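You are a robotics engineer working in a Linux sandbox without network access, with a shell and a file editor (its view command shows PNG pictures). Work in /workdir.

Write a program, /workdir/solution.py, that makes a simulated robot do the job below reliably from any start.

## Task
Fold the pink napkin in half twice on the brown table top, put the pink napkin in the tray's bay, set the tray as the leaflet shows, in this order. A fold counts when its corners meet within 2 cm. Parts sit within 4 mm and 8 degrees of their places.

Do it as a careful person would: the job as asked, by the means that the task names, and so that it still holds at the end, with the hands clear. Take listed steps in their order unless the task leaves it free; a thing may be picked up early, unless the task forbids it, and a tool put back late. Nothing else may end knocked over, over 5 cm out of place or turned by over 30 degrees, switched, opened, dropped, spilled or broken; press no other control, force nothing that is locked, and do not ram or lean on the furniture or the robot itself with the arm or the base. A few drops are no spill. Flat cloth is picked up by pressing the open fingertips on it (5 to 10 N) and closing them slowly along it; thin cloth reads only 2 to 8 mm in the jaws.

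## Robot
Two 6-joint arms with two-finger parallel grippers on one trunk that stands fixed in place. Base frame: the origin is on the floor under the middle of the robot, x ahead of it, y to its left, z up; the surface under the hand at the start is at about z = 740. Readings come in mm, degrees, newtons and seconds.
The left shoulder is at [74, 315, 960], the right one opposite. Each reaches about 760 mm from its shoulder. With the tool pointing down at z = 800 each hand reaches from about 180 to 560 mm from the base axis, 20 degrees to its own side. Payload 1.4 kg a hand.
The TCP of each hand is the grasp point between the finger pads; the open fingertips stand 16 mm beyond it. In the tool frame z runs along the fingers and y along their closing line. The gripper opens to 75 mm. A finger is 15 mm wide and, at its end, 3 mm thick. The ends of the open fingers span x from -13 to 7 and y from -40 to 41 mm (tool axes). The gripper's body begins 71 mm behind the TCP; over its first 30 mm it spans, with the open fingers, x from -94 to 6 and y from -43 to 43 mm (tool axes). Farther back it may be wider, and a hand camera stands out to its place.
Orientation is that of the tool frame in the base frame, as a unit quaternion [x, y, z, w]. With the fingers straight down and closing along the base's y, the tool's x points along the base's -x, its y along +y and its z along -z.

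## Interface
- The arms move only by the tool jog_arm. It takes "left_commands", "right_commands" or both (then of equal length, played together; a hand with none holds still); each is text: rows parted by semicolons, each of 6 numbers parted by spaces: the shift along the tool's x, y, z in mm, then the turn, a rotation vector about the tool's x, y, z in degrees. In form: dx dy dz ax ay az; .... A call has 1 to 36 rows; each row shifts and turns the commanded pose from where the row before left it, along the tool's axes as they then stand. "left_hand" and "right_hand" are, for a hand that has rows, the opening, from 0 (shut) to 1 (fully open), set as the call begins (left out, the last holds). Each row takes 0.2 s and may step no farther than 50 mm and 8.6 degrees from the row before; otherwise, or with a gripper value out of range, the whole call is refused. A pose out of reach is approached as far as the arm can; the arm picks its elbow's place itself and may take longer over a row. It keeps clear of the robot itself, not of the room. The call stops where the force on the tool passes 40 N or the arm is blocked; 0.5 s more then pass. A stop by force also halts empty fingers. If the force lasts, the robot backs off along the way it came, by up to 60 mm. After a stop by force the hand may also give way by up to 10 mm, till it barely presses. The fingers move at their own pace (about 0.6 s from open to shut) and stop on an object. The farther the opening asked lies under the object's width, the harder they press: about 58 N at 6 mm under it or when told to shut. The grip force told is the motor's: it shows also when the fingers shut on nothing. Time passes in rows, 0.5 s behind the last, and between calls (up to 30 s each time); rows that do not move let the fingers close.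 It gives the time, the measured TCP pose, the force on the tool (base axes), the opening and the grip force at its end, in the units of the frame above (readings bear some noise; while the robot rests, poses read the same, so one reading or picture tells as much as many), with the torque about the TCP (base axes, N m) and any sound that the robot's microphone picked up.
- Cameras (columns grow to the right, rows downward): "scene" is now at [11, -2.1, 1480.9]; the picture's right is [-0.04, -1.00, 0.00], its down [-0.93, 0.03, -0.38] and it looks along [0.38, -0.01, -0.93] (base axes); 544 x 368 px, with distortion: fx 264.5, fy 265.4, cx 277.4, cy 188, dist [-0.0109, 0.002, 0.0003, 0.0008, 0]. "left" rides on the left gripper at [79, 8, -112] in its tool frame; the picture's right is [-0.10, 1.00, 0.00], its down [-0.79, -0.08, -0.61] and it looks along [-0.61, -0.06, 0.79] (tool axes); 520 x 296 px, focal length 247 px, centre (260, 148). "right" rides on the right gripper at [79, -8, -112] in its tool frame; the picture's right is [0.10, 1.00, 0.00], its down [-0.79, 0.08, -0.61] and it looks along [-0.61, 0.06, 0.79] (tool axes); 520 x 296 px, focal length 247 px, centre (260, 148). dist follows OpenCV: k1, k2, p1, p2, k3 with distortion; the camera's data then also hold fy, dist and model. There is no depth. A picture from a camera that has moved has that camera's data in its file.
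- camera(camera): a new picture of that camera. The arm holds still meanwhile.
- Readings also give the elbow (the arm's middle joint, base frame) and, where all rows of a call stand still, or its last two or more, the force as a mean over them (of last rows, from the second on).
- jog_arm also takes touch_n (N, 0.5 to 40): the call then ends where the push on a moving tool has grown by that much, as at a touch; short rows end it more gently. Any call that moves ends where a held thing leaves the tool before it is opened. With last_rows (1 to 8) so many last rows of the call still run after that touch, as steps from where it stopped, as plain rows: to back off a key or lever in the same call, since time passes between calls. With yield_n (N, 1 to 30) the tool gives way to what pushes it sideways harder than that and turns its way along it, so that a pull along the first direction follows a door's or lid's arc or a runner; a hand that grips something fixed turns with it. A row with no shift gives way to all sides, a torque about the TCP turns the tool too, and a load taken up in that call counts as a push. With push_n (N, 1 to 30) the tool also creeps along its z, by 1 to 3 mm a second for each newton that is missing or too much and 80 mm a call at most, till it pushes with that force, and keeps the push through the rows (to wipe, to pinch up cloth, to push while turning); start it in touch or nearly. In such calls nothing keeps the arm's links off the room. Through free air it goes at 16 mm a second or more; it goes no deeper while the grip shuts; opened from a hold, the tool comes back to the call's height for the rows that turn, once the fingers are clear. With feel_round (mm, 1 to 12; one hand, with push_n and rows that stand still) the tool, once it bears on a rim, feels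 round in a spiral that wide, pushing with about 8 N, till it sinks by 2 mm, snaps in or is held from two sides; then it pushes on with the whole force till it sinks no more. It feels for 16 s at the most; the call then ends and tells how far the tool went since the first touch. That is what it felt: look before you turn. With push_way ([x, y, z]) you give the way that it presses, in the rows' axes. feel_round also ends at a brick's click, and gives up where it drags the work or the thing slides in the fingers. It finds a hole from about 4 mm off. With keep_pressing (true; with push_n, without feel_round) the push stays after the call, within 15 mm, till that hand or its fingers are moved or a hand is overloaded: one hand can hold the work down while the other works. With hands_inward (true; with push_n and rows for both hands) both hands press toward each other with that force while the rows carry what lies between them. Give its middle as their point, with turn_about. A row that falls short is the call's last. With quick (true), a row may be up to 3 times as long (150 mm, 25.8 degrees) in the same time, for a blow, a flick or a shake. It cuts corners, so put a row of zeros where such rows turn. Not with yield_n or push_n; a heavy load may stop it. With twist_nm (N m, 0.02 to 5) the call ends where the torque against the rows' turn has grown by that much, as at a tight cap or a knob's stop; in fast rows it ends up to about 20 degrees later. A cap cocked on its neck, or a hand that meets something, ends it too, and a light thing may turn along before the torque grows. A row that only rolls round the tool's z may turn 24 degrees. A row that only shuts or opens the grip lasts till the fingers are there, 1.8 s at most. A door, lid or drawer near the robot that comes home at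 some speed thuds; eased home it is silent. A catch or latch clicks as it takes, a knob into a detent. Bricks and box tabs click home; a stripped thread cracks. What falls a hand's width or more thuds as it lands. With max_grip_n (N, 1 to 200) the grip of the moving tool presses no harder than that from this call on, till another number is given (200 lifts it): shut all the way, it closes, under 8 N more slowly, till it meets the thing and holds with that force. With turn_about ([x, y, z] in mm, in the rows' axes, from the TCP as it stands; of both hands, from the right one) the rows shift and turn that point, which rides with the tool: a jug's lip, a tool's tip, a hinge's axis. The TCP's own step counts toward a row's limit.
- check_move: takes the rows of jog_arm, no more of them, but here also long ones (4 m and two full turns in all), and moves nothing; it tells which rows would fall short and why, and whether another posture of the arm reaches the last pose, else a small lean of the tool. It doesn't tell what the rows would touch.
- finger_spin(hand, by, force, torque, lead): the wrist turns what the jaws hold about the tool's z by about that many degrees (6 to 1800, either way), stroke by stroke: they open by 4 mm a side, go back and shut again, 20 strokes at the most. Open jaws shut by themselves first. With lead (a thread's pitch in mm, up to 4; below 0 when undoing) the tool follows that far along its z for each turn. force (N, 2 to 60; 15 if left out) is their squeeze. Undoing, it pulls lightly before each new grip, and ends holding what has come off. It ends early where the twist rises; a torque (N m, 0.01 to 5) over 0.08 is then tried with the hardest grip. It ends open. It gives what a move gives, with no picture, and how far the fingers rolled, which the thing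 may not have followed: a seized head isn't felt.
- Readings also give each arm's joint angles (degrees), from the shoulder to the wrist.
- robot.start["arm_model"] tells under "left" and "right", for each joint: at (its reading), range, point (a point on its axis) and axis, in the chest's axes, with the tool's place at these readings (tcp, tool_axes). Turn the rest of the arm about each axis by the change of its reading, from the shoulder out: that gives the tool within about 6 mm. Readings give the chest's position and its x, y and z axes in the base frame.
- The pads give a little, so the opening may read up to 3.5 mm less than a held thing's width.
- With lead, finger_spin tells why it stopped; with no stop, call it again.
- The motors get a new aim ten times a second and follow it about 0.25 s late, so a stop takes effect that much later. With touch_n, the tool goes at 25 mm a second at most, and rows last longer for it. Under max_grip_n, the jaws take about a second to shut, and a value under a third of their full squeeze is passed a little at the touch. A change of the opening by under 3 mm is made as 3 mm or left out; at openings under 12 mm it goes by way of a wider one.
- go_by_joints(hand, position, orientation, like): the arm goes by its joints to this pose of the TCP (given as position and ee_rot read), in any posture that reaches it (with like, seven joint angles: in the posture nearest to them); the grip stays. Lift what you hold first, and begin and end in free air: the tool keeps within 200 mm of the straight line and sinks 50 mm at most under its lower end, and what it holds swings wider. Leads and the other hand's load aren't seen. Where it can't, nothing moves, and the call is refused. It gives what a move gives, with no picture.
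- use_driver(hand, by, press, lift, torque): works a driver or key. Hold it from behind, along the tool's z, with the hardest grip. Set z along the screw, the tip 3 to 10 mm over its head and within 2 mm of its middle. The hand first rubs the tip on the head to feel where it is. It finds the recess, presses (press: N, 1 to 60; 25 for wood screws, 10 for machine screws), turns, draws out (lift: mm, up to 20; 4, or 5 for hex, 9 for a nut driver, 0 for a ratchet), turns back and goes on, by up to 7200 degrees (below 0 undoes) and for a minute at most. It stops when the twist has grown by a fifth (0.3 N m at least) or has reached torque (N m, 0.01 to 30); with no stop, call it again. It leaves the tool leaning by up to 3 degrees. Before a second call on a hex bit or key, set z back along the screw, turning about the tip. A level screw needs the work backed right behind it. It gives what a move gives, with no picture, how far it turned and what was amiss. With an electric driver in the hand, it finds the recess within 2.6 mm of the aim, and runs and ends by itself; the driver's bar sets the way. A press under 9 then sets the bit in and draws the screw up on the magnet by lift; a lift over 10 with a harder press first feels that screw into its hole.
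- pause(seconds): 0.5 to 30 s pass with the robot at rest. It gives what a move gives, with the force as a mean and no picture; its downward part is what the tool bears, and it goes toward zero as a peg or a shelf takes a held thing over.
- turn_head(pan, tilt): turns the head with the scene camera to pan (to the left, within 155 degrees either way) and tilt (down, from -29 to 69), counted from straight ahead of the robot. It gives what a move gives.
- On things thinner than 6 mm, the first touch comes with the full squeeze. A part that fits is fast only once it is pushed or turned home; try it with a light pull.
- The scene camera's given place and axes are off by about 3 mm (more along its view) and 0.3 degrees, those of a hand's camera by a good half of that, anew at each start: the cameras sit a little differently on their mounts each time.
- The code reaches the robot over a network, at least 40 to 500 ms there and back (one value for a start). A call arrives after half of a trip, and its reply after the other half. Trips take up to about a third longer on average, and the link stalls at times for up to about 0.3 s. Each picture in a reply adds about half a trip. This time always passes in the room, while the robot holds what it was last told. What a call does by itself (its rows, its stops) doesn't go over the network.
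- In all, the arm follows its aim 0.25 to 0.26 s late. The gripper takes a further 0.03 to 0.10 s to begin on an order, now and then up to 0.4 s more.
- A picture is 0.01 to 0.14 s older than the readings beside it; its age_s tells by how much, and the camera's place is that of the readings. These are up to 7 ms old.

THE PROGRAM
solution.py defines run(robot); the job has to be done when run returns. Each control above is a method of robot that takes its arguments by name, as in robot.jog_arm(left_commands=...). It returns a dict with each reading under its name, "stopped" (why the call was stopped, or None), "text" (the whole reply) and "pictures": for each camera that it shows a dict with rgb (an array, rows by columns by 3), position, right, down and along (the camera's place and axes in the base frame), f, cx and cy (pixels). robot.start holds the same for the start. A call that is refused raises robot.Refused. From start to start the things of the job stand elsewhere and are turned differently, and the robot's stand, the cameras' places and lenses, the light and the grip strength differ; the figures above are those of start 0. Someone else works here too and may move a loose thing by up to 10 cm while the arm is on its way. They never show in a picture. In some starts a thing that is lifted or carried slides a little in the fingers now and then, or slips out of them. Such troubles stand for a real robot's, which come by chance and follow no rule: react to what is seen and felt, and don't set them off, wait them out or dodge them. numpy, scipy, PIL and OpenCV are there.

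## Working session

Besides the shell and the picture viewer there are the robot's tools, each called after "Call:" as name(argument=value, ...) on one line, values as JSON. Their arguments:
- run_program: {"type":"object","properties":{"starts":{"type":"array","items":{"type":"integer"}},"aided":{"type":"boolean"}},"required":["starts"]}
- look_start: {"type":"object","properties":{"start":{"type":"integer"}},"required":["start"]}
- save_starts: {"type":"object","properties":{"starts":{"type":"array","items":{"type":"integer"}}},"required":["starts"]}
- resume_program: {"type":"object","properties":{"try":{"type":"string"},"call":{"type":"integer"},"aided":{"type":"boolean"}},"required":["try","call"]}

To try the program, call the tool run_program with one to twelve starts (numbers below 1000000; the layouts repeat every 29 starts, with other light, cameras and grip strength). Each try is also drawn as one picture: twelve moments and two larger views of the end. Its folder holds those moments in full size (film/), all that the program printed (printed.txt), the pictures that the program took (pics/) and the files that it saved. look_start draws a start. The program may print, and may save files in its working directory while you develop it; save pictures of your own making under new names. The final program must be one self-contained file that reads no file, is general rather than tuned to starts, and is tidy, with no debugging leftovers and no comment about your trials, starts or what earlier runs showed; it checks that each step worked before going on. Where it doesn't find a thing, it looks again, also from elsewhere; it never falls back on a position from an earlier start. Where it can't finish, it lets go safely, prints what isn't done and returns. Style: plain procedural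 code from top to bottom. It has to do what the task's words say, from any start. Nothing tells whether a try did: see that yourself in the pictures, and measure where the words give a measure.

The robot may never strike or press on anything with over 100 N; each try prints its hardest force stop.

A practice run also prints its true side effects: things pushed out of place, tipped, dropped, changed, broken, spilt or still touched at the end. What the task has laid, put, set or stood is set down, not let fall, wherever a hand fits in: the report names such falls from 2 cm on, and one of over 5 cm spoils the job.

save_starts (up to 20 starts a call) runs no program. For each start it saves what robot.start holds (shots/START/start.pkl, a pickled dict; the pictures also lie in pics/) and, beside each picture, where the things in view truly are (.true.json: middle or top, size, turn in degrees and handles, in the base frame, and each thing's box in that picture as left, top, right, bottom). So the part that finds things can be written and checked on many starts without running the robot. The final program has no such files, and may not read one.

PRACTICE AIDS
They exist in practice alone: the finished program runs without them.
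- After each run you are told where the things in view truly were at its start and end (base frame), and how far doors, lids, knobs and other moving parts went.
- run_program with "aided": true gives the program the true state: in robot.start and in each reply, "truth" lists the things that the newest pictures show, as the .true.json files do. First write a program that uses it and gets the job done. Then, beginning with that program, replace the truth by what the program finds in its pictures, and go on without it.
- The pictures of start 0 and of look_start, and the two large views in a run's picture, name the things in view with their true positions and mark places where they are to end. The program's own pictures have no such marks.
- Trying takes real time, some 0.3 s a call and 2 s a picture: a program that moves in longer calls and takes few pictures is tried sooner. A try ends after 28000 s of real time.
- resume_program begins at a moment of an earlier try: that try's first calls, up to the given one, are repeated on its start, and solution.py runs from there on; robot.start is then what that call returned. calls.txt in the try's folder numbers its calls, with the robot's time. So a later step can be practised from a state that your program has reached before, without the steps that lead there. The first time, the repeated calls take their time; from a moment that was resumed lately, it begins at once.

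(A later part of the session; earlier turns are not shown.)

```bash
cd /workdir/dev; cat src/50_parts.py src/60_main.py
```

```text
# ---------------------------------------------------------------- planning a grip

# How a thing is held: heights on its axis, angles of the hand to that axis, and how far toward the
# fingertips it sits, each with the best first. The second table serves to stand a lying thing up,
# the third to move it as it lies.
HOLDS = {'flute': ((64, 52, 44, 78, 95), (30, 20, 40, 10, 50, 0, 60), (0,)),
         'sleeve': ((42, 36), (30, 20, 40, 10, 0, 48, 55, 62), (0, 8)),
         'bottle': ((156,), (20, 10, 30, 0, 40, 50, 60, 70), (0,)),
         'vase': ((45, 36), (35, 45, 25, 15, 0, 55), (0,)),
         'rose': ((106,), (55, 50, 60, 65), (6,))}
RAISING = {'flute': ((60, 72), (50, 58, 42), (0,)), 'sleeve': ((28,), (50, 42, 58), (0,)),
           'bottle': ((72, 86), (62, 70, 54), (0,)), 'vase': ((38,), (50, 57, 42), (2,)),
           'rose': HOLDS['rose']}
SQUARE_ON = (88, 103, 73, 118, 58, 133, 43)
ACROSS = {'flute': ((58, 72, 44), SQUARE_ON, (0,)), 'sleeve': ((22,), SQUARE_ON, (0,)),
          'bottle': ((62, 80), SQUARE_ON, (0,)), 'vase': ((30,), SQUARE_ON, (3,)),
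          'rose': ((62, 48, 30), (83, 98, 68, 113, 53, 125, 38, 140), (9,))}
SPINS = turn(Z, np.arange(0, 360, 10))
BACK_OFF = 85.0
HOVER = 17.0


def girth(kind, grip):
    """The opening with which the fingers hold a thing."""
    if kind == 'rose':
        return 2 * radius_at(kind, grip[2, 3])
    return 2 * radius_at(kind, grip[2, 3] + np.linspace(-12, 40 * abs(grip[2, 2]), 14)).max()


def grip_pose(height, angle, out):
    """The tool's pose in the frame of the thing that it holds."""
    return tool_pose([0, 0, height], 0, angle) @ shift([4, 0, -out])


def rim_shows(tools, grip, radius):
    """What share of the near rim of a hole below the load the hand's camera sees from each pose."""
    shares = []
    for pose in tools:
        eye, middle = carried(pose, CAMERA[None])[0], place_of(pose @ inv(grip)) + 20 * UP
        rim = middle + radius * level(heading(eye - middle) + np.linspace(-80, 80, 9))
        rays = carried(inv(raised(pose, 20 + HOVER)), rim) - CAMERA
        seen = in_sight(Record(pose=shift(eye + (20 + HOVER) * UP)), rim + UP)
        shares.append((seen & (np.arctan2(-rays[:, 0], rays[:, 2]) > np.radians(7.5))).mean())
    return np.array(shares)


def best_poses(hand, thing, poses, grip, width, rises):
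    """Tool poses for this grip on a thing at any of these poses, with their ratings and rooms."""
    tools = (poses[:, None] @ SPINS @ grip).reshape(-1, 4, 4)
    order = np.repeat(np.arange(len(poses)), len(SPINS))
    ends = tools, raised(tools, rises[-1]), tools @ shift([0, 0, -BACK_OFF])
    slack = np.min([leeway(hand, end) for end in ends], 0)
    usable = (slack > 3) & (tools[:, 2, 2] < -0.2) & (abs(tools[:, 2, 1]) < 0.35)
    tools, order, slack = tools[usable], order[usable], slack[usable]
    ways = [tools @ shift([0, 0, -back]) for back in (0, 25, 55, BACK_OFF)]
    ways += [raised(tools, rise) for rise in rises]
    room = clearance(hand, np.array(ways), width, but=[thing], table=13, fittings=10,
                     other=parking_pose(OTHER[hand])).min(0)
    twist = abs(joints_for(hand, tools)[:, 4:] - [90, 0]).sum(1)
    rating = np.minimum(room, 12) + 0.2 * np.minimum(room, 25) + 0.3 * np.minimum(slack, 12)
    return tools, rating - 0.02 * twist - 0.1 * order - 20 * abs(tools[:, 2, 1]), room


def plan_move(hand, thing, goals, holds, rise=25, hole=None):
    """The grip, and the tool poses at which to take a thing and to set it down at one of the goals."""
    plans = []
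    for choice in product(*map(enumerate, holds[thing.kind])):
        ranks, hold = np.transpose(choice)
        grip = grip_pose(*hold)
        held = load_balls(Record(kind=thing.kind, pose=inv(grip)))
        if held[held[:, 0] > -100, 2].min() < -67 or not len(goals):
            continue
        for spare in (24, 13):
            width = min(girth(thing.kind, grip) + spare, JAWS)
            takes, rating, room = best_poses(hand, thing, thing.pose[None], grip, width, [25])
            if room.max(initial=0) > 9:
                break
        if room.max(initial=0) < 3:
            continue
        puts, put_rating, put_room = best_poses(hand, thing, goals, grip, girth(thing.kind, grip) + 8, [rise / 2, rise])
        if put_room.max(initial=0) > 1:
            if hole:
                put_rating += 20 * np.minimum(rim_shows(puts, grip, hole), 0.8)
            plans.append(Record(hand=hand, grip=grip, width=width, take=takes[rating.argmax()],
                                goal=puts[put_rating.argmax()] @ inv(grip), room=room[rating.argmax()],
                                score=rating.max() + put_rating.max() - ranks @ [1.5, 1, 4] + 0.1 * spare))
    return max(plans, key=lambda plan: plan.score, default=None)


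def free_spots(thing, around, reach=100):
    """Places on the table near a point that are clear of everything else, the best first."""
    spots = cells(around[:2] - reach, around[:2] + reach, 25).reshape(-1, 3)
    gaps = [gap_to_edge(spots) + 20, gap_to_fittings(spots + 10 * UP)]
    gaps += [gap_to_thing(other, spots + 10 * UP) for other in WORLD.things if other is not thing]
    room = np.min(gaps, 0)
    stretch = np.maximum(spots[:, 0] - 560, 0)
    order = (norm(spots[:, :2] - around[:2], axis=1) + 1.5 * stretch - 5 * np.minimum(room, 90)).argsort()
    return spots[order][room[order] > 68]


def lying_poses(thing, spots):
    return np.array([lying_pose(thing.kind, spot, yaw) for spot in spots for yaw in range(0, 360, 30)])


def relay_point():
    """Where both hands reach."""
    return np.array([max(WORLD.table[0] - TABLE_HALF[0] + 120, 400), WORLD.tray[1, 3] + 270, TABLE])


# ---------------------------------------------------------------- taking and setting down

def load_pose(hand):
    return tool(hand) @ ARM[hand].load.pose


def foot(hand):
    return place_of(load_pose(hand))


def move_load(hand, poses, **options):
    follow({hand: np.array(poses) @ inv(ARM[hand].load.pose)}, free=False, **options)


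def lower(hand, aim, drop):
    """Let the tool down in small steps, in line with a pose, until something bears it."""
    height, lags = tool(hand)[2, 3], []
    while height > aim[2, 3] - drop:
        height -= 2.5
        follow({hand: [raised(aim, height - aim[2, 3])]}, free=False, onward=True)
        lags.append(tool(hand)[2, 3] - height)
        if lags[-1] > min(lags) + 4.5:
            break
    dbg('  lags', np.array(lags))  # DEV


def take(thing, plan):
    """Look at a thing from close by, take it and lift it a little."""
    hand, arm, before = plan.hand, ARM[plan.hand], thing.pose
    show_plan(thing, plan)  # DEV
    reach_for(hand, plan.take @ shift([0, 0, -BACK_OFF]), 3, max_grip_n=60, **{hand + '_hand': plan.width / JAWS})
    agree, thing.shown = refit([look(hand)], thing), np.inf
    dbg('confirm %.2f' % agree, place_of(thing.pose - before))  # DEV
    if agree < 0.3:
        raise Mishap('the %s is not where it was' % thing.kind)
    grip = thing.pose @ inv(before) @ plan.take
    lowest = carried(grip, hand_balls(plan.width)[:, :3])[:, 2].min() - TABLE - ground_at(place_of(grip)[None])[0]
    grip = raised(grip, max(0, 1 - lowest))
    glide(hand, grip @ shift([0, 0, -24]), 12, within=2)
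    if thing.kind == 'rose' and lowest < 5:
        glide(hand, raised(grip, 6), 5)
        lower(hand, grip, 14)
        follow({hand: [raised(tool(hand), 1)]}, free=False)
    else:
        glide(hand, grip, 5, free=upright(thing))
    open_to(hand, 0, 9)
    width = girth(thing.kind, plan.grip)
    dbg('gripped', arm.width, 'of', width)  # DEV
    if not max(2, width - 9) < arm.width < width + 6:
        raise Mishap('the fingers have missed the %s' % thing.kind)
    held = inv(tool(hand)) @ thing.pose @ inv(before) @ plan.take @ inv(plan.grip)
    held[1, 3] -= place_of(held @ shift([0, 0, plan.grip[2, 3]]))[1]
    arm.load = Record(kind=thing.kind, pose=held, thing=thing, width=arm.width)
    forget(thing)
    lifted = raised(tool(hand), 18)
    glide(hand, lifted, 5)
    settle({hand: lifted}, 4)


def fit_load(hand, views):
    """See how the load sits in the hand. It may slide between the pads and swing about their middle."""
    load, held = ARM[hand].load, load_pose(hand)
    pivot = tool(hand) @ turn(Y, np.degrees(np.arctan2(load.pose[0, 2], load.pose[2, 2])))
    fits = []
    for swing, slide in ((0, 0), (0, -14), (14, 0), (-14, 0), (28, 0), (-28, 0)):
        start = nudged(held, pivot, np.array([0, 0, slide, 0, swing, 0]))
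        pose, agree = fit_thing(views, load, start, [2.5, 1.2, 5, 1, 4, 1], pivot)
        fits.append((np.nan_to_num(agree) - 0.1 * bool(fits), pose))
        if fits[-1][0] > 0.5:
            break
    agree, pose = max(fits, key=lambda fit: fit[0])
    dbg('  load %.2f' % agree, len(fits), place_of(pose - held), 'tilt', np.degrees(np.arcsin(pose[:2, 2])))  # DEV
    if agree > 0.3:
        load.pose = inv(tool(hand)) @ pose


def let_go(hand, spare=10):
    """Open the fingers a little and draw them back."""
    arm = ARM[hand]
    open_to(hand, arm.width + spare, 5)
    backs = tool(hand) @ shift(np.arange(8, BACK_OFF + 4, 8)[:, None] * -UP)
    follow({hand: eased(hand, backs) if leeway(hand, backs).min() < 1 else backs}, free=False)
    renew_aim(hand)


def release(hand, pose, seat=None):
    """Leave the load at a pose and make sure that it stays there."""
    thing, ARM[hand].load = ARM[hand].load.thing, None
    follow({hand: [tool(hand)]}, free=False)
    thing.pose, thing.shown = pose, np.inf
    WORLD.things.append(thing)
    let_go(hand)
    view = look(hand)
    agree = refit([view], thing)
    tell_left(thing, pose, agree, seat)  # DEV
    if agree < 0.3 and seat is None:
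        raise Mishap('the %s has not stayed where it was put' % thing.kind)
    thing.shown = 0
    if seat is not None:
        thing.pose, thing.seat = pose, seat


def set_down(hand, goal):
    load = ARM[hand].load
    reach_for(hand, raised(goal, 16) @ inv(load.pose), 3)
    fit_load(hand, [look(hand)])
    glide(hand, raised(goal, 6) @ inv(load.pose), 3.5, free=False)
    lower(hand, goal @ inv(load.pose), 14)
    release(hand, goal)


def move_thing(thing, plan):
    take(thing, plan)
    set_down(plan.hand, plan.goal)


def plan_aside(thing, spots):
    """A plan to move a thing to one of these spots, standing or lying as it does."""
    if upright(thing):
        return plan_move('left', thing, shift(spots[:12]), HOLDS)
    return plan_move('left', thing, lying_poses(thing, spots[:12:2]), ACROSS)


def plan_closer(thing):
    """A plan to stand a thing, or else to lay it, where the right hand can take it."""
    spots = free_spots(thing, relay_point() - (0 if upright(thing) else np.array([30, 20, 0])))
    hands = sorted(SIDE, key=lambda hand: norm(middle_of(thing) - root(hand)))
    for hand in hands * (thing.kind != 'rose'):
        plan = plan_move(hand, thing, shift(spots[:3]), HOLDS if upright(thing) else RAISING)
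        if plan:
            return plan
    if upright(thing):
        return None
    grip, goals = grip_pose(*(values[0] for values in RAISING[thing.kind])), lying_poses(thing, spots[:12:2])
    rated = np.array([best_poses('right', thing, goal[None], grip, 60, [25])[1].max(initial=0) for goal in goals])
    goals = goals[np.argsort(-rated)[:min(14, (rated > 10).sum())]]
    return next(filter(None, (plan_move(hand, thing, goals, ACROSS) for hand in hands)), None)


def free_of_neighbour(thing):
    """Move the neighbour away that keeps the hands from a thing."""
    things = WORLD.things
    neighbours = [other for other in loose_things() if other is not thing and other.kind != 'block']
    for other in sorted(neighbours, key=lambda other: norm(middle_of(other) - middle_of(thing)))[:3]:
        forget(other)
        helps, WORLD.things = plan_closer(thing), things
        spots = free_spots(other, middle_of(other), 250)
        spots = spots[np.minimum(norm(spots - middle_of(thing), axis=1), norm(spots - relay_point(), axis=1)) > 170]
        plan = helps and plan_aside(other, spots)
        if plan:
            return move_thing(other, plan)
    raise Mishap('no hand can take the %s' % thing.kind)


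def clear_around_napkin(margin):
    """Move the parts that lie on the napkin, or stand this close beside it, farther off."""
    for _ in range(6):
        near, depth, width = napkin_frame(find_napkin())

        def gap(points):
            return gap_to_box(near, [-200, -width / 2, -99], [max(depth, 300) + 25, width / 2, 300], points)

        close = [thing for thing in loose_things() if thing.kind != 'block'
                 and gap(surface_points(thing)).min() < margin + {'rose': 12, 'bottle': 40}.get(thing.kind, 0)]
        for thing in sorted(close, key=lambda thing: (not upright(thing), gap(middle_of(thing)))):
            spots = free_spots(thing, middle_of(thing), 400)
            plan = plan_aside(thing, spots[(gap(spots) > margin + 85 + 30 * (thing.kind == 'bottle')) & (carried(inv(near), spots)[:, Y] > 0)])
            if plan:
                move_thing(thing, plan)
                break
        else:
            return


# ---------------------------------------------------------------- setting the tray

# The leaflet's steps: the thing, its hole, how high over the hole's floor it rests and enters,
# and by how much its rounded foot looks farther off than it is.
STEPS = [Record(kind=kind, hole=hole, rest=rest, rim=rim, beyond=beyond) for kind, hole, rest, rim, beyond in (
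    ('sleeve', 'sleeve', 0, 20, 2.1), ('bottle', 'sleeve', 4, 44, 0), ('vase', 'vase', 0, 20, 1.3),
    ('rose', 'vase', 4, 84, 0), ('flute', 'left flute', 0, 20, 1.2), ('flute', 'right flute', 0, 20, 1.2))]


def seat_pose(step, height):
    return WORLD.tray @ shift([HOLE_X, HOLES[step.hole][0], TRAY_FLOOR + height])


def sighting(view, point, across, along):
    """A point with the weight that a picture gives it: more across the line of sight than along it."""
    ray = unit(point - place_of(view.pose))
    return point, (np.eye(3) - np.outer(ray, ray)) / across ** 2 + np.outer(ray, ray) / along ** 2


def fuse(sightings):
    return np.linalg.solve(sum(weight for _, weight in sightings), sum(weight @ point for point, weight in sightings))


def find_mouth(view, step, mouth, across):
    """A sighting, if there is one, of the mouth that the right hand's load is to enter."""
    view = hide(view, [Record(kind=step.kind, pose=load_pose('right'))])
    if step.kind in step.hole:
        point, share = find_hole(hide(view, WORLD.things), mouth, HOLES[step.hole][1])
        dbg('  hole %.2f' % share, point - mouth)  # DEV
        return [sighting(view, point, across, 50)] * int(share > 0.14)
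    holder = next(thing for thing in WORLD.things if thing.kind == step.hole)
    pose, agree = fit_thing([view], holder, shift(mouth - step.rim * UP), [6, 6, 5, 0.7, 0.7, 0.7], shift(mouth))
    dbg('  holder', view.camera, '%.2f' % agree, place_of(pose @ shift(step.rim * UP)) - mouth)  # DEV
    return [sighting(view, place_of(pose @ shift(step.rim * UP)), across, 6)] * int(agree > 0.22)


def watch():
    """The left hand's picture of the right hand's load, shifted into agreement with the right hand."""
    view, load = look('left'), ARM['right'].load
    pose, agree = fit_thing([view], load, load_pose('right'), [6, 6, 6, 2, 4, 2], tool('right'))
    dbg('  watch %.2f' % agree, place_of(pose) - foot('right'))  # DEV
    view.pose = shift(place_of(tool('right') - pose @ inv(load.pose))) @ view.pose
    return view if agree > 0.3 else None


def run_up(goal, lead):
    """The joints stick, so come down on a pose from above, again and again until it is met.

    lead is how far the command has to lie beside the goal; gives what it has become.
    """
    for attempt in range(5):
        aim = shift(lead) @ goal
        move_load('right', [*line(load_pose('right'), raised(aim, 26), 10), *line(raised(aim, 26), aim, 4.5)])
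        miss = foot('right') - place_of(goal)
        dbg('  run up', miss)  # DEV
        if norm(miss[:2]) < 1.0 + 0.15 * attempt:
            break
        lead = lead - miss * [1, 1, 0.4] * (0.9 if attempt == 0 else 0.6)
    return lead


def wobble(aim, angle):
    """Rock the load round on its foot under a light push, so that it works its way into a hole."""
    centre = raised(aim, foot('right')[2] - aim[2, 3])
    swings = np.interp(np.arange(28), [-1, 3, 18, 27], [0, angle, angle, 0])[:, None] * level(45 * np.arange(28))
    ARM['right'].push = -2 * UP
    move_load('right', nudged(centre, centre, np.c_[0 * swings, swings]))
    ARM['right'].push = np.zeros(3)


def sink_in(step, mouth, aim):
    """Let the load down into a mouth, as long as it makes headway. Gives whether it is home."""
    for _ in range(3):
        lower('right', aim @ inv(ARM['right'].load.pose), step.rim - step.rest + 12)
        tell_depth('low', step, mouth, aim)  # DEV
        depth = mouth[2] - foot('right')[2]
        if depth > step.rim - step.rest - 5:
            return True
        wobble(aim, np.degrees(1.6 / radius_at(step.kind, 10)) * (step.kind != 'rose'))
        tell_depth('wob', step, mouth, aim)  # DEV
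        if mouth[2] - foot('right')[2] < depth + 2:
            break
    return False


def insert(step, spin):
    """Put the right hand's load into its place, turned by spin."""
    load, into_rail = ARM['right'].load, step.kind in step.hole
    mouth, ahead = place_of(seat_pose(step, step.rim)), level(heading((spin @ inv(load.pose))[:3, 2]))
    known, seen, felt, lead = [(mouth, np.eye(3) / 7 ** 2)], [], [], np.zeros(3)

    def over(point, height):
        return shift(point + height * UP) @ spin @ inv(load.pose)

    if not into_rail:
        reach_for('right', over(mouth - 90 * ahead, HOVER), 4)
        known += find_mouth(look('right'), step, mouth, 1.5)
    mouth = fuse(known)
    reach_for('right', over(mouth, HOVER + 3), 3)
    if not into_rail:
        peek('left', mouth + 10 * UP, 0, 45, distance=270, room=35, slant=22)
    for attempt in range(8):
        views = [look('right')]
        if not into_rail:
            views += filter(None, [watch()])
        fit_load('right', views)
        seen = find_mouth(views[-1], step, mouth, 0.4) or seen
        if len(known + seen) == 1:
            raise Mishap('the place for the %s is not to be seen' % step.kind)
        mouth = fuse(known + seen + felt)
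        tell_aim(step, mouth, ahead)  # DEV
        way = np.array([over(mouth, height) for height in (step.rest - step.rim, 0, 30)])
        if clearance('right', way, load.width, table=13, fittings=12).min() < -4:
            raise Mishap('the %s has swung too far in the fingers' % step.kind)
        if into_rail and attempt % 4 == 0:
            glide('right', over(mouth - 10 * ahead, 9), 4, free=False)
            lower('right', over(mouth - 10 * ahead, 0), 20)
            tell_depth('touch', step, mouth)  # DEV
            felt = [(foot('right'), np.outer(UP, UP) / 0.3 ** 2)]
            mouth = fuse(known + seen + felt)
        else:
            aim = shift(mouth + step.beyond * ahead) @ spin
            lead = run_up(raised(aim, 7), lead)
            if sink_in(step, mouth, shift(lead) @ aim):
                seat = seat_pose(step, step.rest)
                return release('right', seat, inv(WORLD.tray) @ seat)
        glide('right', raised(tool('right'), mouth[2] + HOVER - foot('right')[2]), 5, free=False)
        glide('right', over(mouth, HOVER), 5, within=4)
    raise Mishap('the %s does not go in' % step.kind)


def set_part(step):
    for _ in range(6):
        survey()
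        loose = [thing for thing in loose_things() if thing.kind == step.kind]
        if not loose:
            raise Mishap('the %s is not to be seen' % step.kind)
        thing = min(loose, key=lambda thing: thing.pose[1, 3])
        if thing.pose[1, 3] < relay_point()[1] + 120 and upright(thing) != (step.kind == 'rose'):
            plan = plan_move('right', thing, seat_pose(step, step.rest)[None], HOLDS, step.rim + 20,
                             HOLES[step.hole][1] if step.kind in step.hole else None)
            if plan and plan.room > 7:
                take(thing, plan)
                return insert(step, turn(Z, heading(plan.goal[:3, 0])))
        plan = plan_closer(thing)
        if plan:
            move_thing(thing, plan)
        else:
            free_of_neighbour(thing)
    raise Mishap('the right hand cannot take the %s' % step.kind)


# ---------------------------------------------------------------- the job

def put_aside(hand):
    """Set the load down on the table, at a spot where the hand has room."""
    load = ARM[hand].load
    if foot(hand)[2] < TABLE + 110 and ground_at(foot(hand)[None])[0]:
        glide(hand, raised(tool(hand), TABLE + 115 - 55 * (load.kind != 'rose') - foot(hand)[2]), 6, free=False)
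    spots = np.vstack([free_spots(load.thing, relay_point())[:4], free_spots(load.thing, foot(hand), 200)[:4]])
    for goals in [shift(spots)] * (load.kind != 'rose') + [lying_poses(load.thing, spots)]:
        tools, rating, _ = best_poses(hand, load.thing, goals, inv(load.pose), load.width + 8, [12, 25])
        if rating.max(initial=0) > 0:
            return set_down(hand, tools[rating.argmax()] @ load.pose)
    raise Mishap('there is no place for the %s' % load.kind)


def free_hands():
    """After a mishap: set down what is still held, and take both hands up."""
    for arm in ARM.values():
        arm.push = np.zeros(3)
        if arm.load and not holds_load(arm):
            arm.load = None
    for hand, arm in ARM.items():
        if arm.load:
            put_aside(hand)
        elif 1 < arm.width < 14 and arm.squeeze > 5 and fingertips(hand)[2] > TABLE + 50:
            glide(hand, raised(tool(hand), TABLE + 40 - fingertips(hand)[2]), 9, free=False)
    for hand, arm in ARM.items():
        if tool(hand)[2, 3] < TABLE + 220:
            let_go(hand, 16)
    park_both()


def persist(action, attempts=5):
    """Do a step, and try it again after a mishap. The action is told the attempt's number."""
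    for attempt in range(attempts):
        try:
            if attempt:
                free_hands()
                survey(anew=attempt % 2 == 0)
            return action(attempt)
        except Mishap as mishap:
            print('A mishap: %s.' % mishap)
            dbg('MISHAP', mishap)  # DEV
            last = mishap
    raise last


def with_room(cloth_step):
    """A step on the napkin that clears more of the table wherever the hands lack room."""
    def action(attempt):
        for margin in (30, 55, 85):
            try:
                clear_around_napkin(margin)
                return cloth_step(attempt)
            except Crowded as crowded:
                dbg('CROWDED', margin)  # DEV
                last = crowded
        raise last
    return action


def get_ready():
    """Find everything on the table, and the errors of both arms."""
    start_arms(WORLD.robot.start)
    rise_from_start()
    for pan, tilt in ((0, 60), (-10, 64), (8, 56), (0, 67)):
        take_readings(WORLD.robot.turn_head(pan=pan, tilt=tilt))
        scene = look('scene')
        if find_fittings(scene):
            break
    else:
        raise Mishap('the tray is not to be seen')
    find_things([scene], [])
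    for hand in SIDE:
        if not any(calibrate(hand, find_napkin()) for _ in range(3)):
            raise Mishap('the %s camera does not agree with the head camera' % hand)
        if hand == 'left':
            survey(anew=True)


def run(robot):
    WORLD.robot = robot
    jobs = [('turn the napkin over', with_room(turn_napkin_over)), ('fold it', with_room(first_fold)),
            ('fold it again', second_fold), ('put it in the bay', put_napkin_in_bay)]
    jobs += [('set the ' + step.kind, lambda _, step=step: set_part(step)) for step in STEPS]
    done = 0
    try:
        get_ready()
        checkpoint(0)  # DEV
        for _, action in jobs:
            persist(action)
            done += 1
            checkpoint(done)  # DEV
    except Mishap as mishap:
        print('Stopped, because %s. Not done: %s.' % (mishap, ', '.join(name for name, _ in jobs[done:])))
    for _ in range(3):
        try:
            return free_hands()
        except Mishap as mishap:
            print('A mishap while letting go: %s.' % mishap)
```

```bash
cd /workdir/dev; cat src/30_vision.py src/34_find.py src/36_things.py
```

```text
# ---------------------------------------------------------------- pictures

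def camera_pose(view, errors):
    return true_pose(view.camera, view.joints, errors) @ shift(errors[9:]) @ view.mount


def project(view, points, pose=None):
    local = carried(inv(view.pose if pose is None else pose), points.reshape(-1, 3))
    flat = local[:, :2] / np.maximum(local[:, 2:], 1)
    flat = flat * (1 + view.bulge * np.minimum((flat ** 2).sum(1, keepdims=True), 3))
    return (flat * view.focal + view.centre).reshape(points.shape[:-1] + (2,))


def on_plane(view, pixels, height, pose=None):
    """Where the rays of these pixels meet a level plane."""
    pose = view.pose if pose is None else pose
    flat = (pixels - view.centre) / view.focal
    flat = flat / (1 + view.bulge * (flat ** 2).sum(-1, keepdims=True))
    rays = flat @ pose[:3, :2].T + pose[:3, 2]
    return place_of(pose) + rays * (height - pose[2, 3]) / np.minimum(rays[..., 2:], -0.02)


def sample(image, pixels, outside=0.0):
    count = pixels.size // 2
    grid = np.resize(pixels.astype(np.float32), (count // 1000 + 1, 1000, 2))
    values = cv2.remap(image.astype(np.float32), grid, None, cv2.INTER_LINEAR,
                       borderMode=cv2.BORDER_CONSTANT, borderValue=(outside,) * 4)
    return values.reshape((-1,) + image.shape[2:])[:count].reshape(pixels.shape[:-1] + image.shape[2:])


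def covered(view, point_sets, grow=0):
    """The mask of the convex hulls of these point sets."""
    mask = np.zeros(view.rgb.shape[:2], np.uint8)
    for points in point_sets:
        pixels = np.clip(project(view, points), -3000, 3000).round().astype(np.int32)
        cv2.fillConvexPoly(mask, cv2.convexHull(pixels), 1)
    return cv2.dilate(mask, np.ones((2 * grow + 1,) * 2, np.uint8)) > 0


def look(camera):
    """A picture with its camera's true pose and a mask of what the own fingers hide."""
    raw = WORLD.robot.camera(camera=camera)['pictures'][camera]
    pose = shift(raw['position'])
    pose[:3, :3] = np.transpose([raw['right'], raw['down'], raw['along']])
    view = Record(camera=camera, rgb=np.asarray(raw['rgb'], np.float32), pose=pose,
                  focal=np.array([raw['f'], raw.get('fy', raw['f'])]),
                  centre=np.array([raw['cx'], raw['cy']]), bulge=raw.get('dist', [0])[0])
    view.hidden = np.zeros(view.rgb.shape[:2], bool)
    if camera in ARM:
        arm = ARM[camera]
        view.joints, view.mount = arm.joints, inv(chain(camera, arm.joints)[-1]) @ pose
        view.pose = camera_pose(view, arm.errors)
        fingers = [finger_points(arm.width, side) for side in (1, -1)]
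        pieces = [points[abs(points[:, 2] - z) < 7] for points in fingers for z in FINGER[1:, 0] + 6]
        pieces.append(np.array(list(product((-88, 8), (-50, 50), (-62, -90)))))
        view.hidden = covered(view, [carried(tool(camera), points) for points in pieces], 5)
    for hand in set(SIDE) - {camera}:
        points, radii = body_points(hand, tool(hand), ARM[hand].width)
        depths = carried(inv(view.pose), points)[:, 2]
        mask = view.hidden.astype(np.uint8)
        for pixel, radius, depth in zip(project(view, points), radii + 7, depths):
            if depth > 40:
                cv2.circle(mask, tuple(int(v) for v in pixel), int(radius * view.focal[0] / depth), 1, -1)
        view.hidden = mask > 0
    return view


def find_edges(view, image, pixels, normals, reach, blocked=None, rising=None):
    """Along each normal, where the image rises most steeply, and by how much a pixel.

    In an image of several planes any change counts, except at the pixels marked as rising.
    """
    steps = np.arange(-reach - 0.5, reach + 0.51, 0.25)
    spots = pixels[:, None] + steps[:, None] * normals[:, None]
    values = sample(image, spots)
    slopes = values[:, 4:] - values[:, :-4]
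    if image.ndim == 3:
        slopes = np.where(rising[:, None], slopes.sum(-1), norm(slopes, axis=-1))
    best = slopes.argmax(1)
    good = sample(view.hidden if blocked is None else blocked, spots, 1.0).max(1) == 0
    good &= (best > 0) & (best < slopes.shape[1] - 1)
    return pixels + steps[2:-2][best, None] * normals, slopes.max(1) * good


def tints(view, blur=0.8):
    """Log ratios of red to green and of blue to green, and the log brightness."""
    logs = np.log(cv2.GaussianBlur(view.rgb, (0, 0), blur) + 4)
    return np.dstack([logs[..., 0] - logs[..., 1], logs[..., 2] - logs[..., 1], logs.mean(-1)])


# ---------------------------------------------------------------- the napkin's outline

def napkin_mask(view):
    red, blue, _ = np.moveaxis(tints(view), -1, 0)
    pink = (red + blue > 0.11) & (blue > -0.1) & (red > 0.1) & (red < 0.6) & ~view.hidden
    pink = cv2.morphologyEx(pink.astype(np.uint8), cv2.MORPH_OPEN, np.ones((3, 3)))
    count, labels, stats, _ = cv2.connectedComponentsWithStats(pink, connectivity=4)
    sizes = stats[1:, cv2.CC_STAT_AREA]
    return np.isin(labels, 1 + np.flatnonzero(sizes > max(150, 0.08 * sizes.max(initial=0))))


def napkin_edge(view):
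    """Pixels along the napkin's outline, in order."""
    mask = napkin_mask(view)
    contours = cv2.findContours(mask.astype(np.uint8), cv2.RETR_EXTERNAL, cv2.CHAIN_APPROX_NONE)[0]
    if not contours:
        return np.zeros((0, 2))
    pixels = np.vstack(contours)[:, 0].astype(float)
    rise = np.gradient(cv2.GaussianBlur(mask.astype(np.float32), (0, 0), 2))
    inward = unit(sample(np.dstack(rise[::-1]), pixels))
    image = cv2.GaussianBlur(view.rgb[..., 0] + view.rgb[..., 2], (0, 0), 0.7)
    pixels, steep = find_edges(view, image, pixels, inward, 3)
    return pixels[steep > 0.35 * np.percentile(steep, 80) + 3]


# ---------------------------------------------------------------- calibration

def outline_field(outline):
    """A function that gives the signed distance of points from a closed outline."""
    middle = outline.mean(0)[:2]
    mask = np.zeros((1400, 1400), np.uint8)
    cv2.fillPoly(mask, [((outline[:, :2] - middle) * 32 + 700 * 16).round().astype(np.int32)], 1, shift=4)
    field = cv2.distanceTransform(1 - mask, cv2.DIST_L2, 0) - cv2.distanceTransform(mask, cv2.DIST_L2, 0)
    field = cv2.GaussianBlur(field.astype(float) / 2, (0, 0), 4)
    return lambda points: map_coordinates(
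        field, ((points[:, :2] - middle) * 2 + 700).T[::-1], order=1, mode='nearest')


def fit_errors(hand, views, outline):
    """Fit the arm's errors so that its views of the napkin agree with the head camera's.

    The head camera's outline is coarse, so it may swell as a whole and at each of some knots.
    """
    field, middle, knots = outline_field(outline), outline.mean(0), np.arange(0, 360, 12)
    spread = np.r_[np.full(6, 3.0), 6, 6, 4, np.full(3, 1.7), 2.0, np.full(len(knots), 0.8)]

    def misses(guess):
        gaps = []
        for view in views:
            points = on_plane(view, view.edge, TABLE + 1.5, camera_pose(view, guess[:12]))
            swell = guess[12] + np.interp(heading(points - middle), knots, guess[13:], period=360)
            sharpness = 100 * (view.pose[2, 3] - TABLE) / ((points - place_of(view.pose)) ** 2).sum(1)
            gaps.append((field(points) - swell) * sharpness)
        return np.r_[np.concatenate(gaps), 0.4 * guess / spread]

    guess = np.zeros(len(spread))
    for scale in (10, 3, 1, 0.3):
        guess = least_squares(lambda g: soften(misses(g), scale, len(spread)), guess,
                              x_scale=spread, ftol=1e-3, max_nfev=25).x
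    return guess[:12], 3 * np.median(abs(misses(guess)[:-len(spread)]))


def soften(misses, scale, priors=0):
    """Residuals whose squares give a Cauchy loss; the last ones, the priors, stay as they are."""
    soft = np.sign(misses) * scale * np.sqrt(np.log1p((misses / scale) ** 2))
    return np.where(np.arange(len(misses)) < len(misses) - priors, soft, misses)


def peek(hand, target, yaw=0, pitch=5, roll=0, distance=360, room=45, slant=31):
    """A picture from about this side that has the target at a slant to the fingers."""
    tries = np.array(list(product((0, -20, 20, -45, 45), (0, 10, 20, 30, 45, -10), (0, 50, 100, 160, -40))))
    back = CAMERA + (distance + tries[:, 2:]) * turn(Y, -slant)[:3, 2]
    poses = tool_pose(target, bearing(hand, target) + yaw + tries[:, 0], pitch + tries[:, 1], roll) @ shift(-back)
    cost = abs(tries) @ [1, 1, 0.2]
    usable = (clearance(hand, poses) > room) & (leeway(hand, poses) > 7)
    for pose in poses[usable][cost[usable].argsort()][:3]:
        if travel(hand, pose, rooms=(room, 0.7 * room), **{hand + '_hand': 1.0}):
            return look(hand)
    return None


def calibrate(hand, outline):
    """Find the arm's errors from pictures of the flat napkin."""
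    middle, views = (outline.max(0) + outline.min(0)) / 2, []
    for side in ((0, 5, 0), (45, 25, 0), (0, 35, 0), (-45, 25, 0), (0, 15, -60), (0, -15, 0), (0, 15, 60)):
        view = peek(hand, middle, *side)
        if view:
            view.edge = napkin_edge(view)[::3]
            views += [view] * (len(view.edge) > 40)
    if len(views) < 4:
        return False
    ARM[hand].errors, miss = fit_errors(hand, views, outline)
    dbg('cal', hand, len(views), ARM[hand].errors, 'miss %.2f' % miss)  # DEV
    return miss < 1.5



# ---------------------------------------------------------------- table, leaflet and tray

def cells(low, high, size):
    """The middles of a grid on the table, indexed by x and y."""
    x, y = np.meshgrid(*(np.arange(a, b + 0.01, size) for a, b in zip(low, high)), indexing='ij')
    return np.dstack([x, y, np.full_like(x, TABLE)])


def match_shape(view, image, height, shape, yaws):
    """The level pose at which the image is highest within a shape and lowest around it."""
    grid, patch = cells((100, -750), (1060, 750), 4), cells((-280, -280), (280, 280), 4)
    photo = sample(image, project(view, grid + height * UP), float(np.median(image)))
    found = []
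    for yaw in yaws:
        inside, outside = shape(*np.moveaxis(carried(turn(Z, -yaw), patch)[..., :2], -1, 0))
        score = cv2.filter2D(photo, -1, inside / inside.sum() - outside / outside.sum())
        score = score[40:-40, 40:-100]
        found.append((score.max(), yaw, grid[40:-40, 40:-100].reshape(-1, 3)[score.argmax()]))
    score, yaw, point = max(found, key=lambda entry: entry[0])
    return shift(point) @ turn(Z, yaw), score


def find_table(view, warmth):
    """The middle of the table's top. Its front face shows as well, which adds a little to it."""
    grid = cells((40, -1000), (1240, 1000), 4)
    beyond = (abs(cells(-TABLE_HALF - 20, TABLE_HALF + 20, 4)[..., :2]) - TABLE_HALF).max(-1)
    inside, outside = (beyond < 0) & (beyond > -24), beyond > 0
    photo = sample(warmth, project(view, grid), float(np.median(warmth)))
    score = cv2.filter2D(photo, -1, inside / inside.sum() - outside / outside.sum(),
                         borderType=cv2.BORDER_REPLICATE)
    return grid.reshape(-1, 3)[score.argmax()] + [6, 0, 0]


def leaflet_shape(x, y):
    """The white foot of the leaflet, whose frame lies in the middle of its front edge."""
    inside = (x > 0) & (x < 70) & (abs(y) < 205) & ((x < 20) | (abs(y) > 170))
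    return inside, ((x < 0) & (x > -20) & (abs(y) < 210)) | ((x > 0) & (x < 70) & (abs(abs(y) - 255) < 25))


def tray_shape(x, y):
    beyond = np.maximum(abs(x) - TRAY_HALF[0], abs(y) - TRAY_HALF[1])
    hole = np.any([np.hypot(x - HOLE_X, y - at) < radius for at, radius in HOLES.values()], 0)
    return (beyond < 0) & ((beyond > -30) | (x > RAIL_FRONT)) & ~hole, ((beyond > 8) & (beyond < 32)) | hole


def rail_edges():
    """Points on the edges of the rail's top in the tray's frame, and the way into the wood."""
    around, across, along = level(np.arange(0, 360, 7.5)), np.linspace(-125, 125, 50), np.linspace(70, 135, 16)
    edges = [([HOLE_X, at, 0] + radius * around, around) for at, radius in HOLES.values()]
    edges += [(np.c_[0 * across + x, across, 0 * across], [way, 0, 0])
              for x, way in ((RAIL_FRONT, 1), (TRAY_HALF[0], -1))]
    edges += [(np.c_[along, 0 * along + side * TRAY_HALF[1], 0 * along], [0, -side, 0]) for side in (1, -1)]
    return (np.vstack([points for points, _ in edges]) + RAIL_TOP * UP,
            np.vstack([np.broadcast_to(way, points.shape) for points, way in edges]))


def picture_normals(view, points, ways, tangents):
    """Unit vectors in the picture across an edge, toward the side that ways points to."""
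    pixels = project(view, points)
    across = unit(project(view, points + 0.3 * tangents) - pixels)[..., ::-1] * [1, -1]
    return across * np.sign((across * (project(view, points + 0.3 * ways) - pixels)).sum(-1, keepdims=True))


def fit_tray(view, pose, blocked=None):
    """Refine the tray's pose by the edges of its rail. Also gives how many edge points agree."""
    points, ways = rail_edges()
    image = cv2.GaussianBlur(100 * np.log(view.rgb[..., :2].mean(-1) + 10), (0, 0), 0.7)
    spread, change = np.array([8, 8, 3, 0.7, 0.7, 3]), np.zeros(6)
    pivot = shift([HOLE_X, 0, RAIL_TOP])
    scale = view.focal[0] / norm(place_of(pose @ pivot) - place_of(view.pose))

    def moved(step):
        return pose @ pivot @ step_pose(step) @ inv(pivot)

    for reach in np.maximum(np.array([10, 7, 4, 2.5, 1.5]) * scale, 1.5):
        now = moved(change)
        spots, inward = carried(now, points), ways @ now[:3, :3].T
        normals = picture_normals(view, spots, inward, np.cross(inward, UP))
        found, steep = find_edges(view, image, project(view, spots), normals, reach, blocked)
        good = steep > 2.5

        def misses(step):
            return ((project(view, carried(moved(step), points)) - found) * normals).sum(1)[good]

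        change = least_squares(lambda step: soften(np.r_[misses(step), step / spread], reach / 5, 6), change).x
    return moved(change), int((abs(misses(change)) < 0.6).sum())


def levelled(pose):
    return shift([*place_of(pose)[:2], TABLE]) @ turn(Z, heading(pose[:3, 0]))


def find_fittings(view):
    """Table, leaflet and tray in a picture of the head camera."""
    red, blue, bright = np.moveaxis(tints(view), -1, 0)
    WORLD.table = find_table(view, np.clip(red, 0.05, 0.25) - 0.1 * np.clip(bright, 4.2, 5.2))
    WORLD.leaflet, white = match_shape(view, bright - 2 * abs(red), 0, leaflet_shape, range(-24, 25, 3))
    yellow = np.maximum(red / 2 - blue, np.median((red / 2 - blue)[80:180, 140:400]))
    tray, oak = match_shape(view, yellow + 0.1 * bright, 24, tray_shape, range(-24, 25, 3))
    tray, agree = fit_tray(view, tray)
    WORLD.tray = levelled(tray)
    dbg('fittings', WORLD.table, 'leaf', pose_step(WORLD.leaflet)[[0, 1, 5]], '%.2f' % white, 'tray', pose_step(WORLD.tray)[[0, 1, 5]], '%.2f' % oak, agree)  # DEV
    return agree > 100


def find_hole(view, centre, radius):
    """Where the rim of a dark hole lies on the level of this point, and how much of it shows."""
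    bright, around = cv2.GaussianBlur(view.rgb.mean(-1), (0, 0), 0.8), level(np.arange(0, 360, 3))

    def across_rim(image, centres, band):
        rings = radius + band * np.array([-1, 1])[:, None, None, None]
        return sample(image, project(view, centres[:, None] + rings * around), 1.0)

    centres = centre + cells((-14, -14), (14, 14), 1).reshape(-1, 3) - TABLE * UP
    inside, outside = np.log(across_rim(bright, centres, 1.3) + 10)
    rise = np.clip(outside - inside, -0.4, 0.4) * (across_rim(view.hidden, centres, 1.3).max(0) == 0)
    best = rise.sum(1).argmax()
    shown = rise[best] > 0.2
    centres = centres[best] + cells((-1.5, -1.5), (1.5, 1.5), 0.1).reshape(-1, 3) - TABLE * UP
    inside, outside = across_rim(bright, centres, 0.6)
    return centres[(outside - inside)[:, shown].sum(1).argmax()], shown.mean()


# ---------------------------------------------------------------- the round things' outlines

# Circles that show on a thing, besides its foot, as (height, radius). The first is its mouth.
RINGS = {'flute': [(118, 19.3)], 'sleeve': [(44, 27.5)], 'vase': [(84, 6.3)],
         'bottle': [(184, 13.4), (130, 15.6)], 'rose': [(108, 16.5)], 'block': []}


def in_sight(view, points, but=None):
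    """Whether nothing that stands on the table hides these points."""
    rays = points[:, None] + np.geomspace(3, 330, 26)[:, None] * unit(place_of(view.pose) - points)[:, None]
    gaps = [gap_to_thing(thing, rays) - 1 for thing in WORLD.things if thing is not but]
    behind = norm(rays - points[:, None], axis=-1) > norm(place_of(view.pose) - points, axis=-1)[:, None]
    return ((np.min(gaps + [gap_to_fittings(rays) + 1], 0) > 0) | behind).all(1)


def outline(view, kind, pose):
    """Points of a thing's contour in its own frame, the ways along it and out of it, and its mouth."""
    eye = place_of(inv(pose) @ view.pose)
    z = np.arange(3, height_of(kind) - 1, 2.5)[:, None]
    radius, slope = radius_at(kind, z), (radius_at(kind, z + 2) - radius_at(kind, z - 2)) / 4
    cosine = (radius - slope * (z - eye[2]))[:, 0] / norm(eye[:2])
    parts = []
    for side in (1, -1):
        out = level(heading(eye) + side * np.degrees(np.arccos(np.clip(cosine, -1, 1))))
        parts.append(np.c_[radius * out + z * UP, slope * out + UP, out, 0 * z][abs(cosine) < 0.95])
    for index, (height, radius) in enumerate(RINGS[kind] + PROFILE[kind][:1]):
        out = level(np.linspace(0, 360, int(2.5 * radius + 12), endpoint=False))
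        mouth = index == 0 and kind in ('flute', 'sleeve', 'vase')
        parts.append(np.c_[radius * out + height * UP, np.cross(UP, out), out, np.full(len(out), mouth)])
    parts = np.vstack(parts)
    rays = parts[:, None, :3] + np.geomspace(2, 150, 16)[:, None] * unit(eye - parts[:, :3])[:, None]
    parts = parts[(gap_to_thing(Record(kind=kind, pose=np.eye(4)), rays) > -0.3).all(1)]
    return parts[:, :3], parts[:, 3:6], parts[:, 6:9], parts[:, 9] > 0


def colour_planes(view, blur):
    """The picture as planes in which a change of hue counts more than one of brightness."""
    logs = 100 * np.log(cv2.GaussianBlur(view.rgb, (0, 0), blur) + 15)
    return logs - 0.6 * logs.mean(-1, keepdims=True)


def edge_field(view, blur):
    """For each pixel, the doubled direction across its edge, as long as the edge is clear."""
    down, right = np.gradient(colour_planes(view, blur) * blur ** 0.8, axis=(0, 1))
    xx, yy, xy = ((a * b).sum(-1) for a, b in ((right, right), (down, down), (right, down)))
    return np.dstack([xx - yy, 2 * xy]) / (xx + yy + 9)[..., None] * ~view.hidden[..., None]


def seen_outline(view, thing, pose):
    points, along, out, mouth = outline(view, thing.kind, pose)
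    spots = carried(pose, points)
    seen = in_sight(view, spots, thing)
    normals = picture_normals(view, spots, out @ pose[:3, :3].T, along @ pose[:3, :3].T)
    return points[seen], normals[seen], mouth[seen]


def edge_scores(view, thing, pose, candidates, blur):
    """How well the picture's edges follow the outline at each of some poses that lie near one pose."""
    points, normals, mouth = seen_outline(view, thing, pose)
    if len(points) < 10:
        return np.zeros(len(candidates))
    doubled = np.c_[normals[:, 0] ** 2 - normals[:, 1] ** 2, 2 * normals.prod(1)]
    pixels = project(view, carried(candidates, points))
    scores = (sample(edge_field(view, blur), pixels) * doubled).sum(-1)
    if thing.kind != 'flute':
        own = np.max([likeness(view, colour) for colour, _, _ in BANDS[thing.kind]], 0) * ~view.hidden
        scores += (sample(own, pixels - 2 * normals) - sample(own, pixels + 2 * normals)) * ~mouth
    return scores @ (1.0 + mouth) / (len(points) + mouth.sum())


def nudged(pose, pivot, steps):
    """A pose turned and shifted in the frame of a pivot."""
    return pivot @ step_pose(steps) @ inv(pivot) @ pose


def fit_thing(views, thing, pose, spread, pivot):
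    """The pose near this one at which a thing's outline lies on the edges of all pictures.

    spread tells how far it may be off along and about the pivot's axes. Also gives the share of
    the outline in sight that does lie on edges, which is nan where too little is in sight.
    """
    spread, change, rng = np.asarray(spread, float), np.zeros(6), np.random.default_rng(0)
    scales = [view.focal[0] / norm(place_of(pivot - view.pose)) for view in views]
    for share in (1, 0.4, 0.15):
        steps = change + share * spread * rng.normal(0, 1, (1500, 6)) * (np.arange(1500) > 0)[:, None]
        score = np.mean([edge_scores(view, thing, nudged(pose, pivot, change), nudged(pose, pivot, steps),
                                     np.clip(0.22 * share * spread[:3].max() * scale, 0.8, 3.5))
                         for view, scale in zip(views, scales)], 0)
        change = steps[(score - 0.006 * ((steps / spread) ** 2).sum(1)).argmax()]
    for reach in (2.0, 1.2, 0.8):
        now, marks = nudged(pose, pivot, change), []
        for view, scale in zip(views, scales):
            points, normals, mouth = seen_outline(view, thing, now)
            if len(points):
                pixels, image = project(view, carried(now, points)), colour_planes(view, 0.7)
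                found, steep = find_edges(view, image, pixels, normals, max(reach * scale, 1.5), rising=mouth)
                free = sample(view.hidden, pixels[None], 1.0)[0] == 0
                marks.append((view, points[free], normals[free], found[free], np.minimum(steep / 6, 1)[free]))

        def misses(step):
            return np.concatenate([[]] + [
                ((project(view, carried(nudged(pose, pivot, step), points)) - found) * normals).sum(1) * weight
                for view, points, normals, found, weight in marks])

        change = least_squares(lambda step: soften(np.r_[misses(step), 1.5 * step / spread], 0.6, 6), change).x
    weights = np.concatenate([[]] + [mark[-1] for mark in marks])
    agree = ((abs(misses(change)) < 0.9 * weights) & (weights > 0.35)).sum()
    return nudged(pose, pivot, change), agree / len(weights) if len(weights) > 25 else np.nan
```

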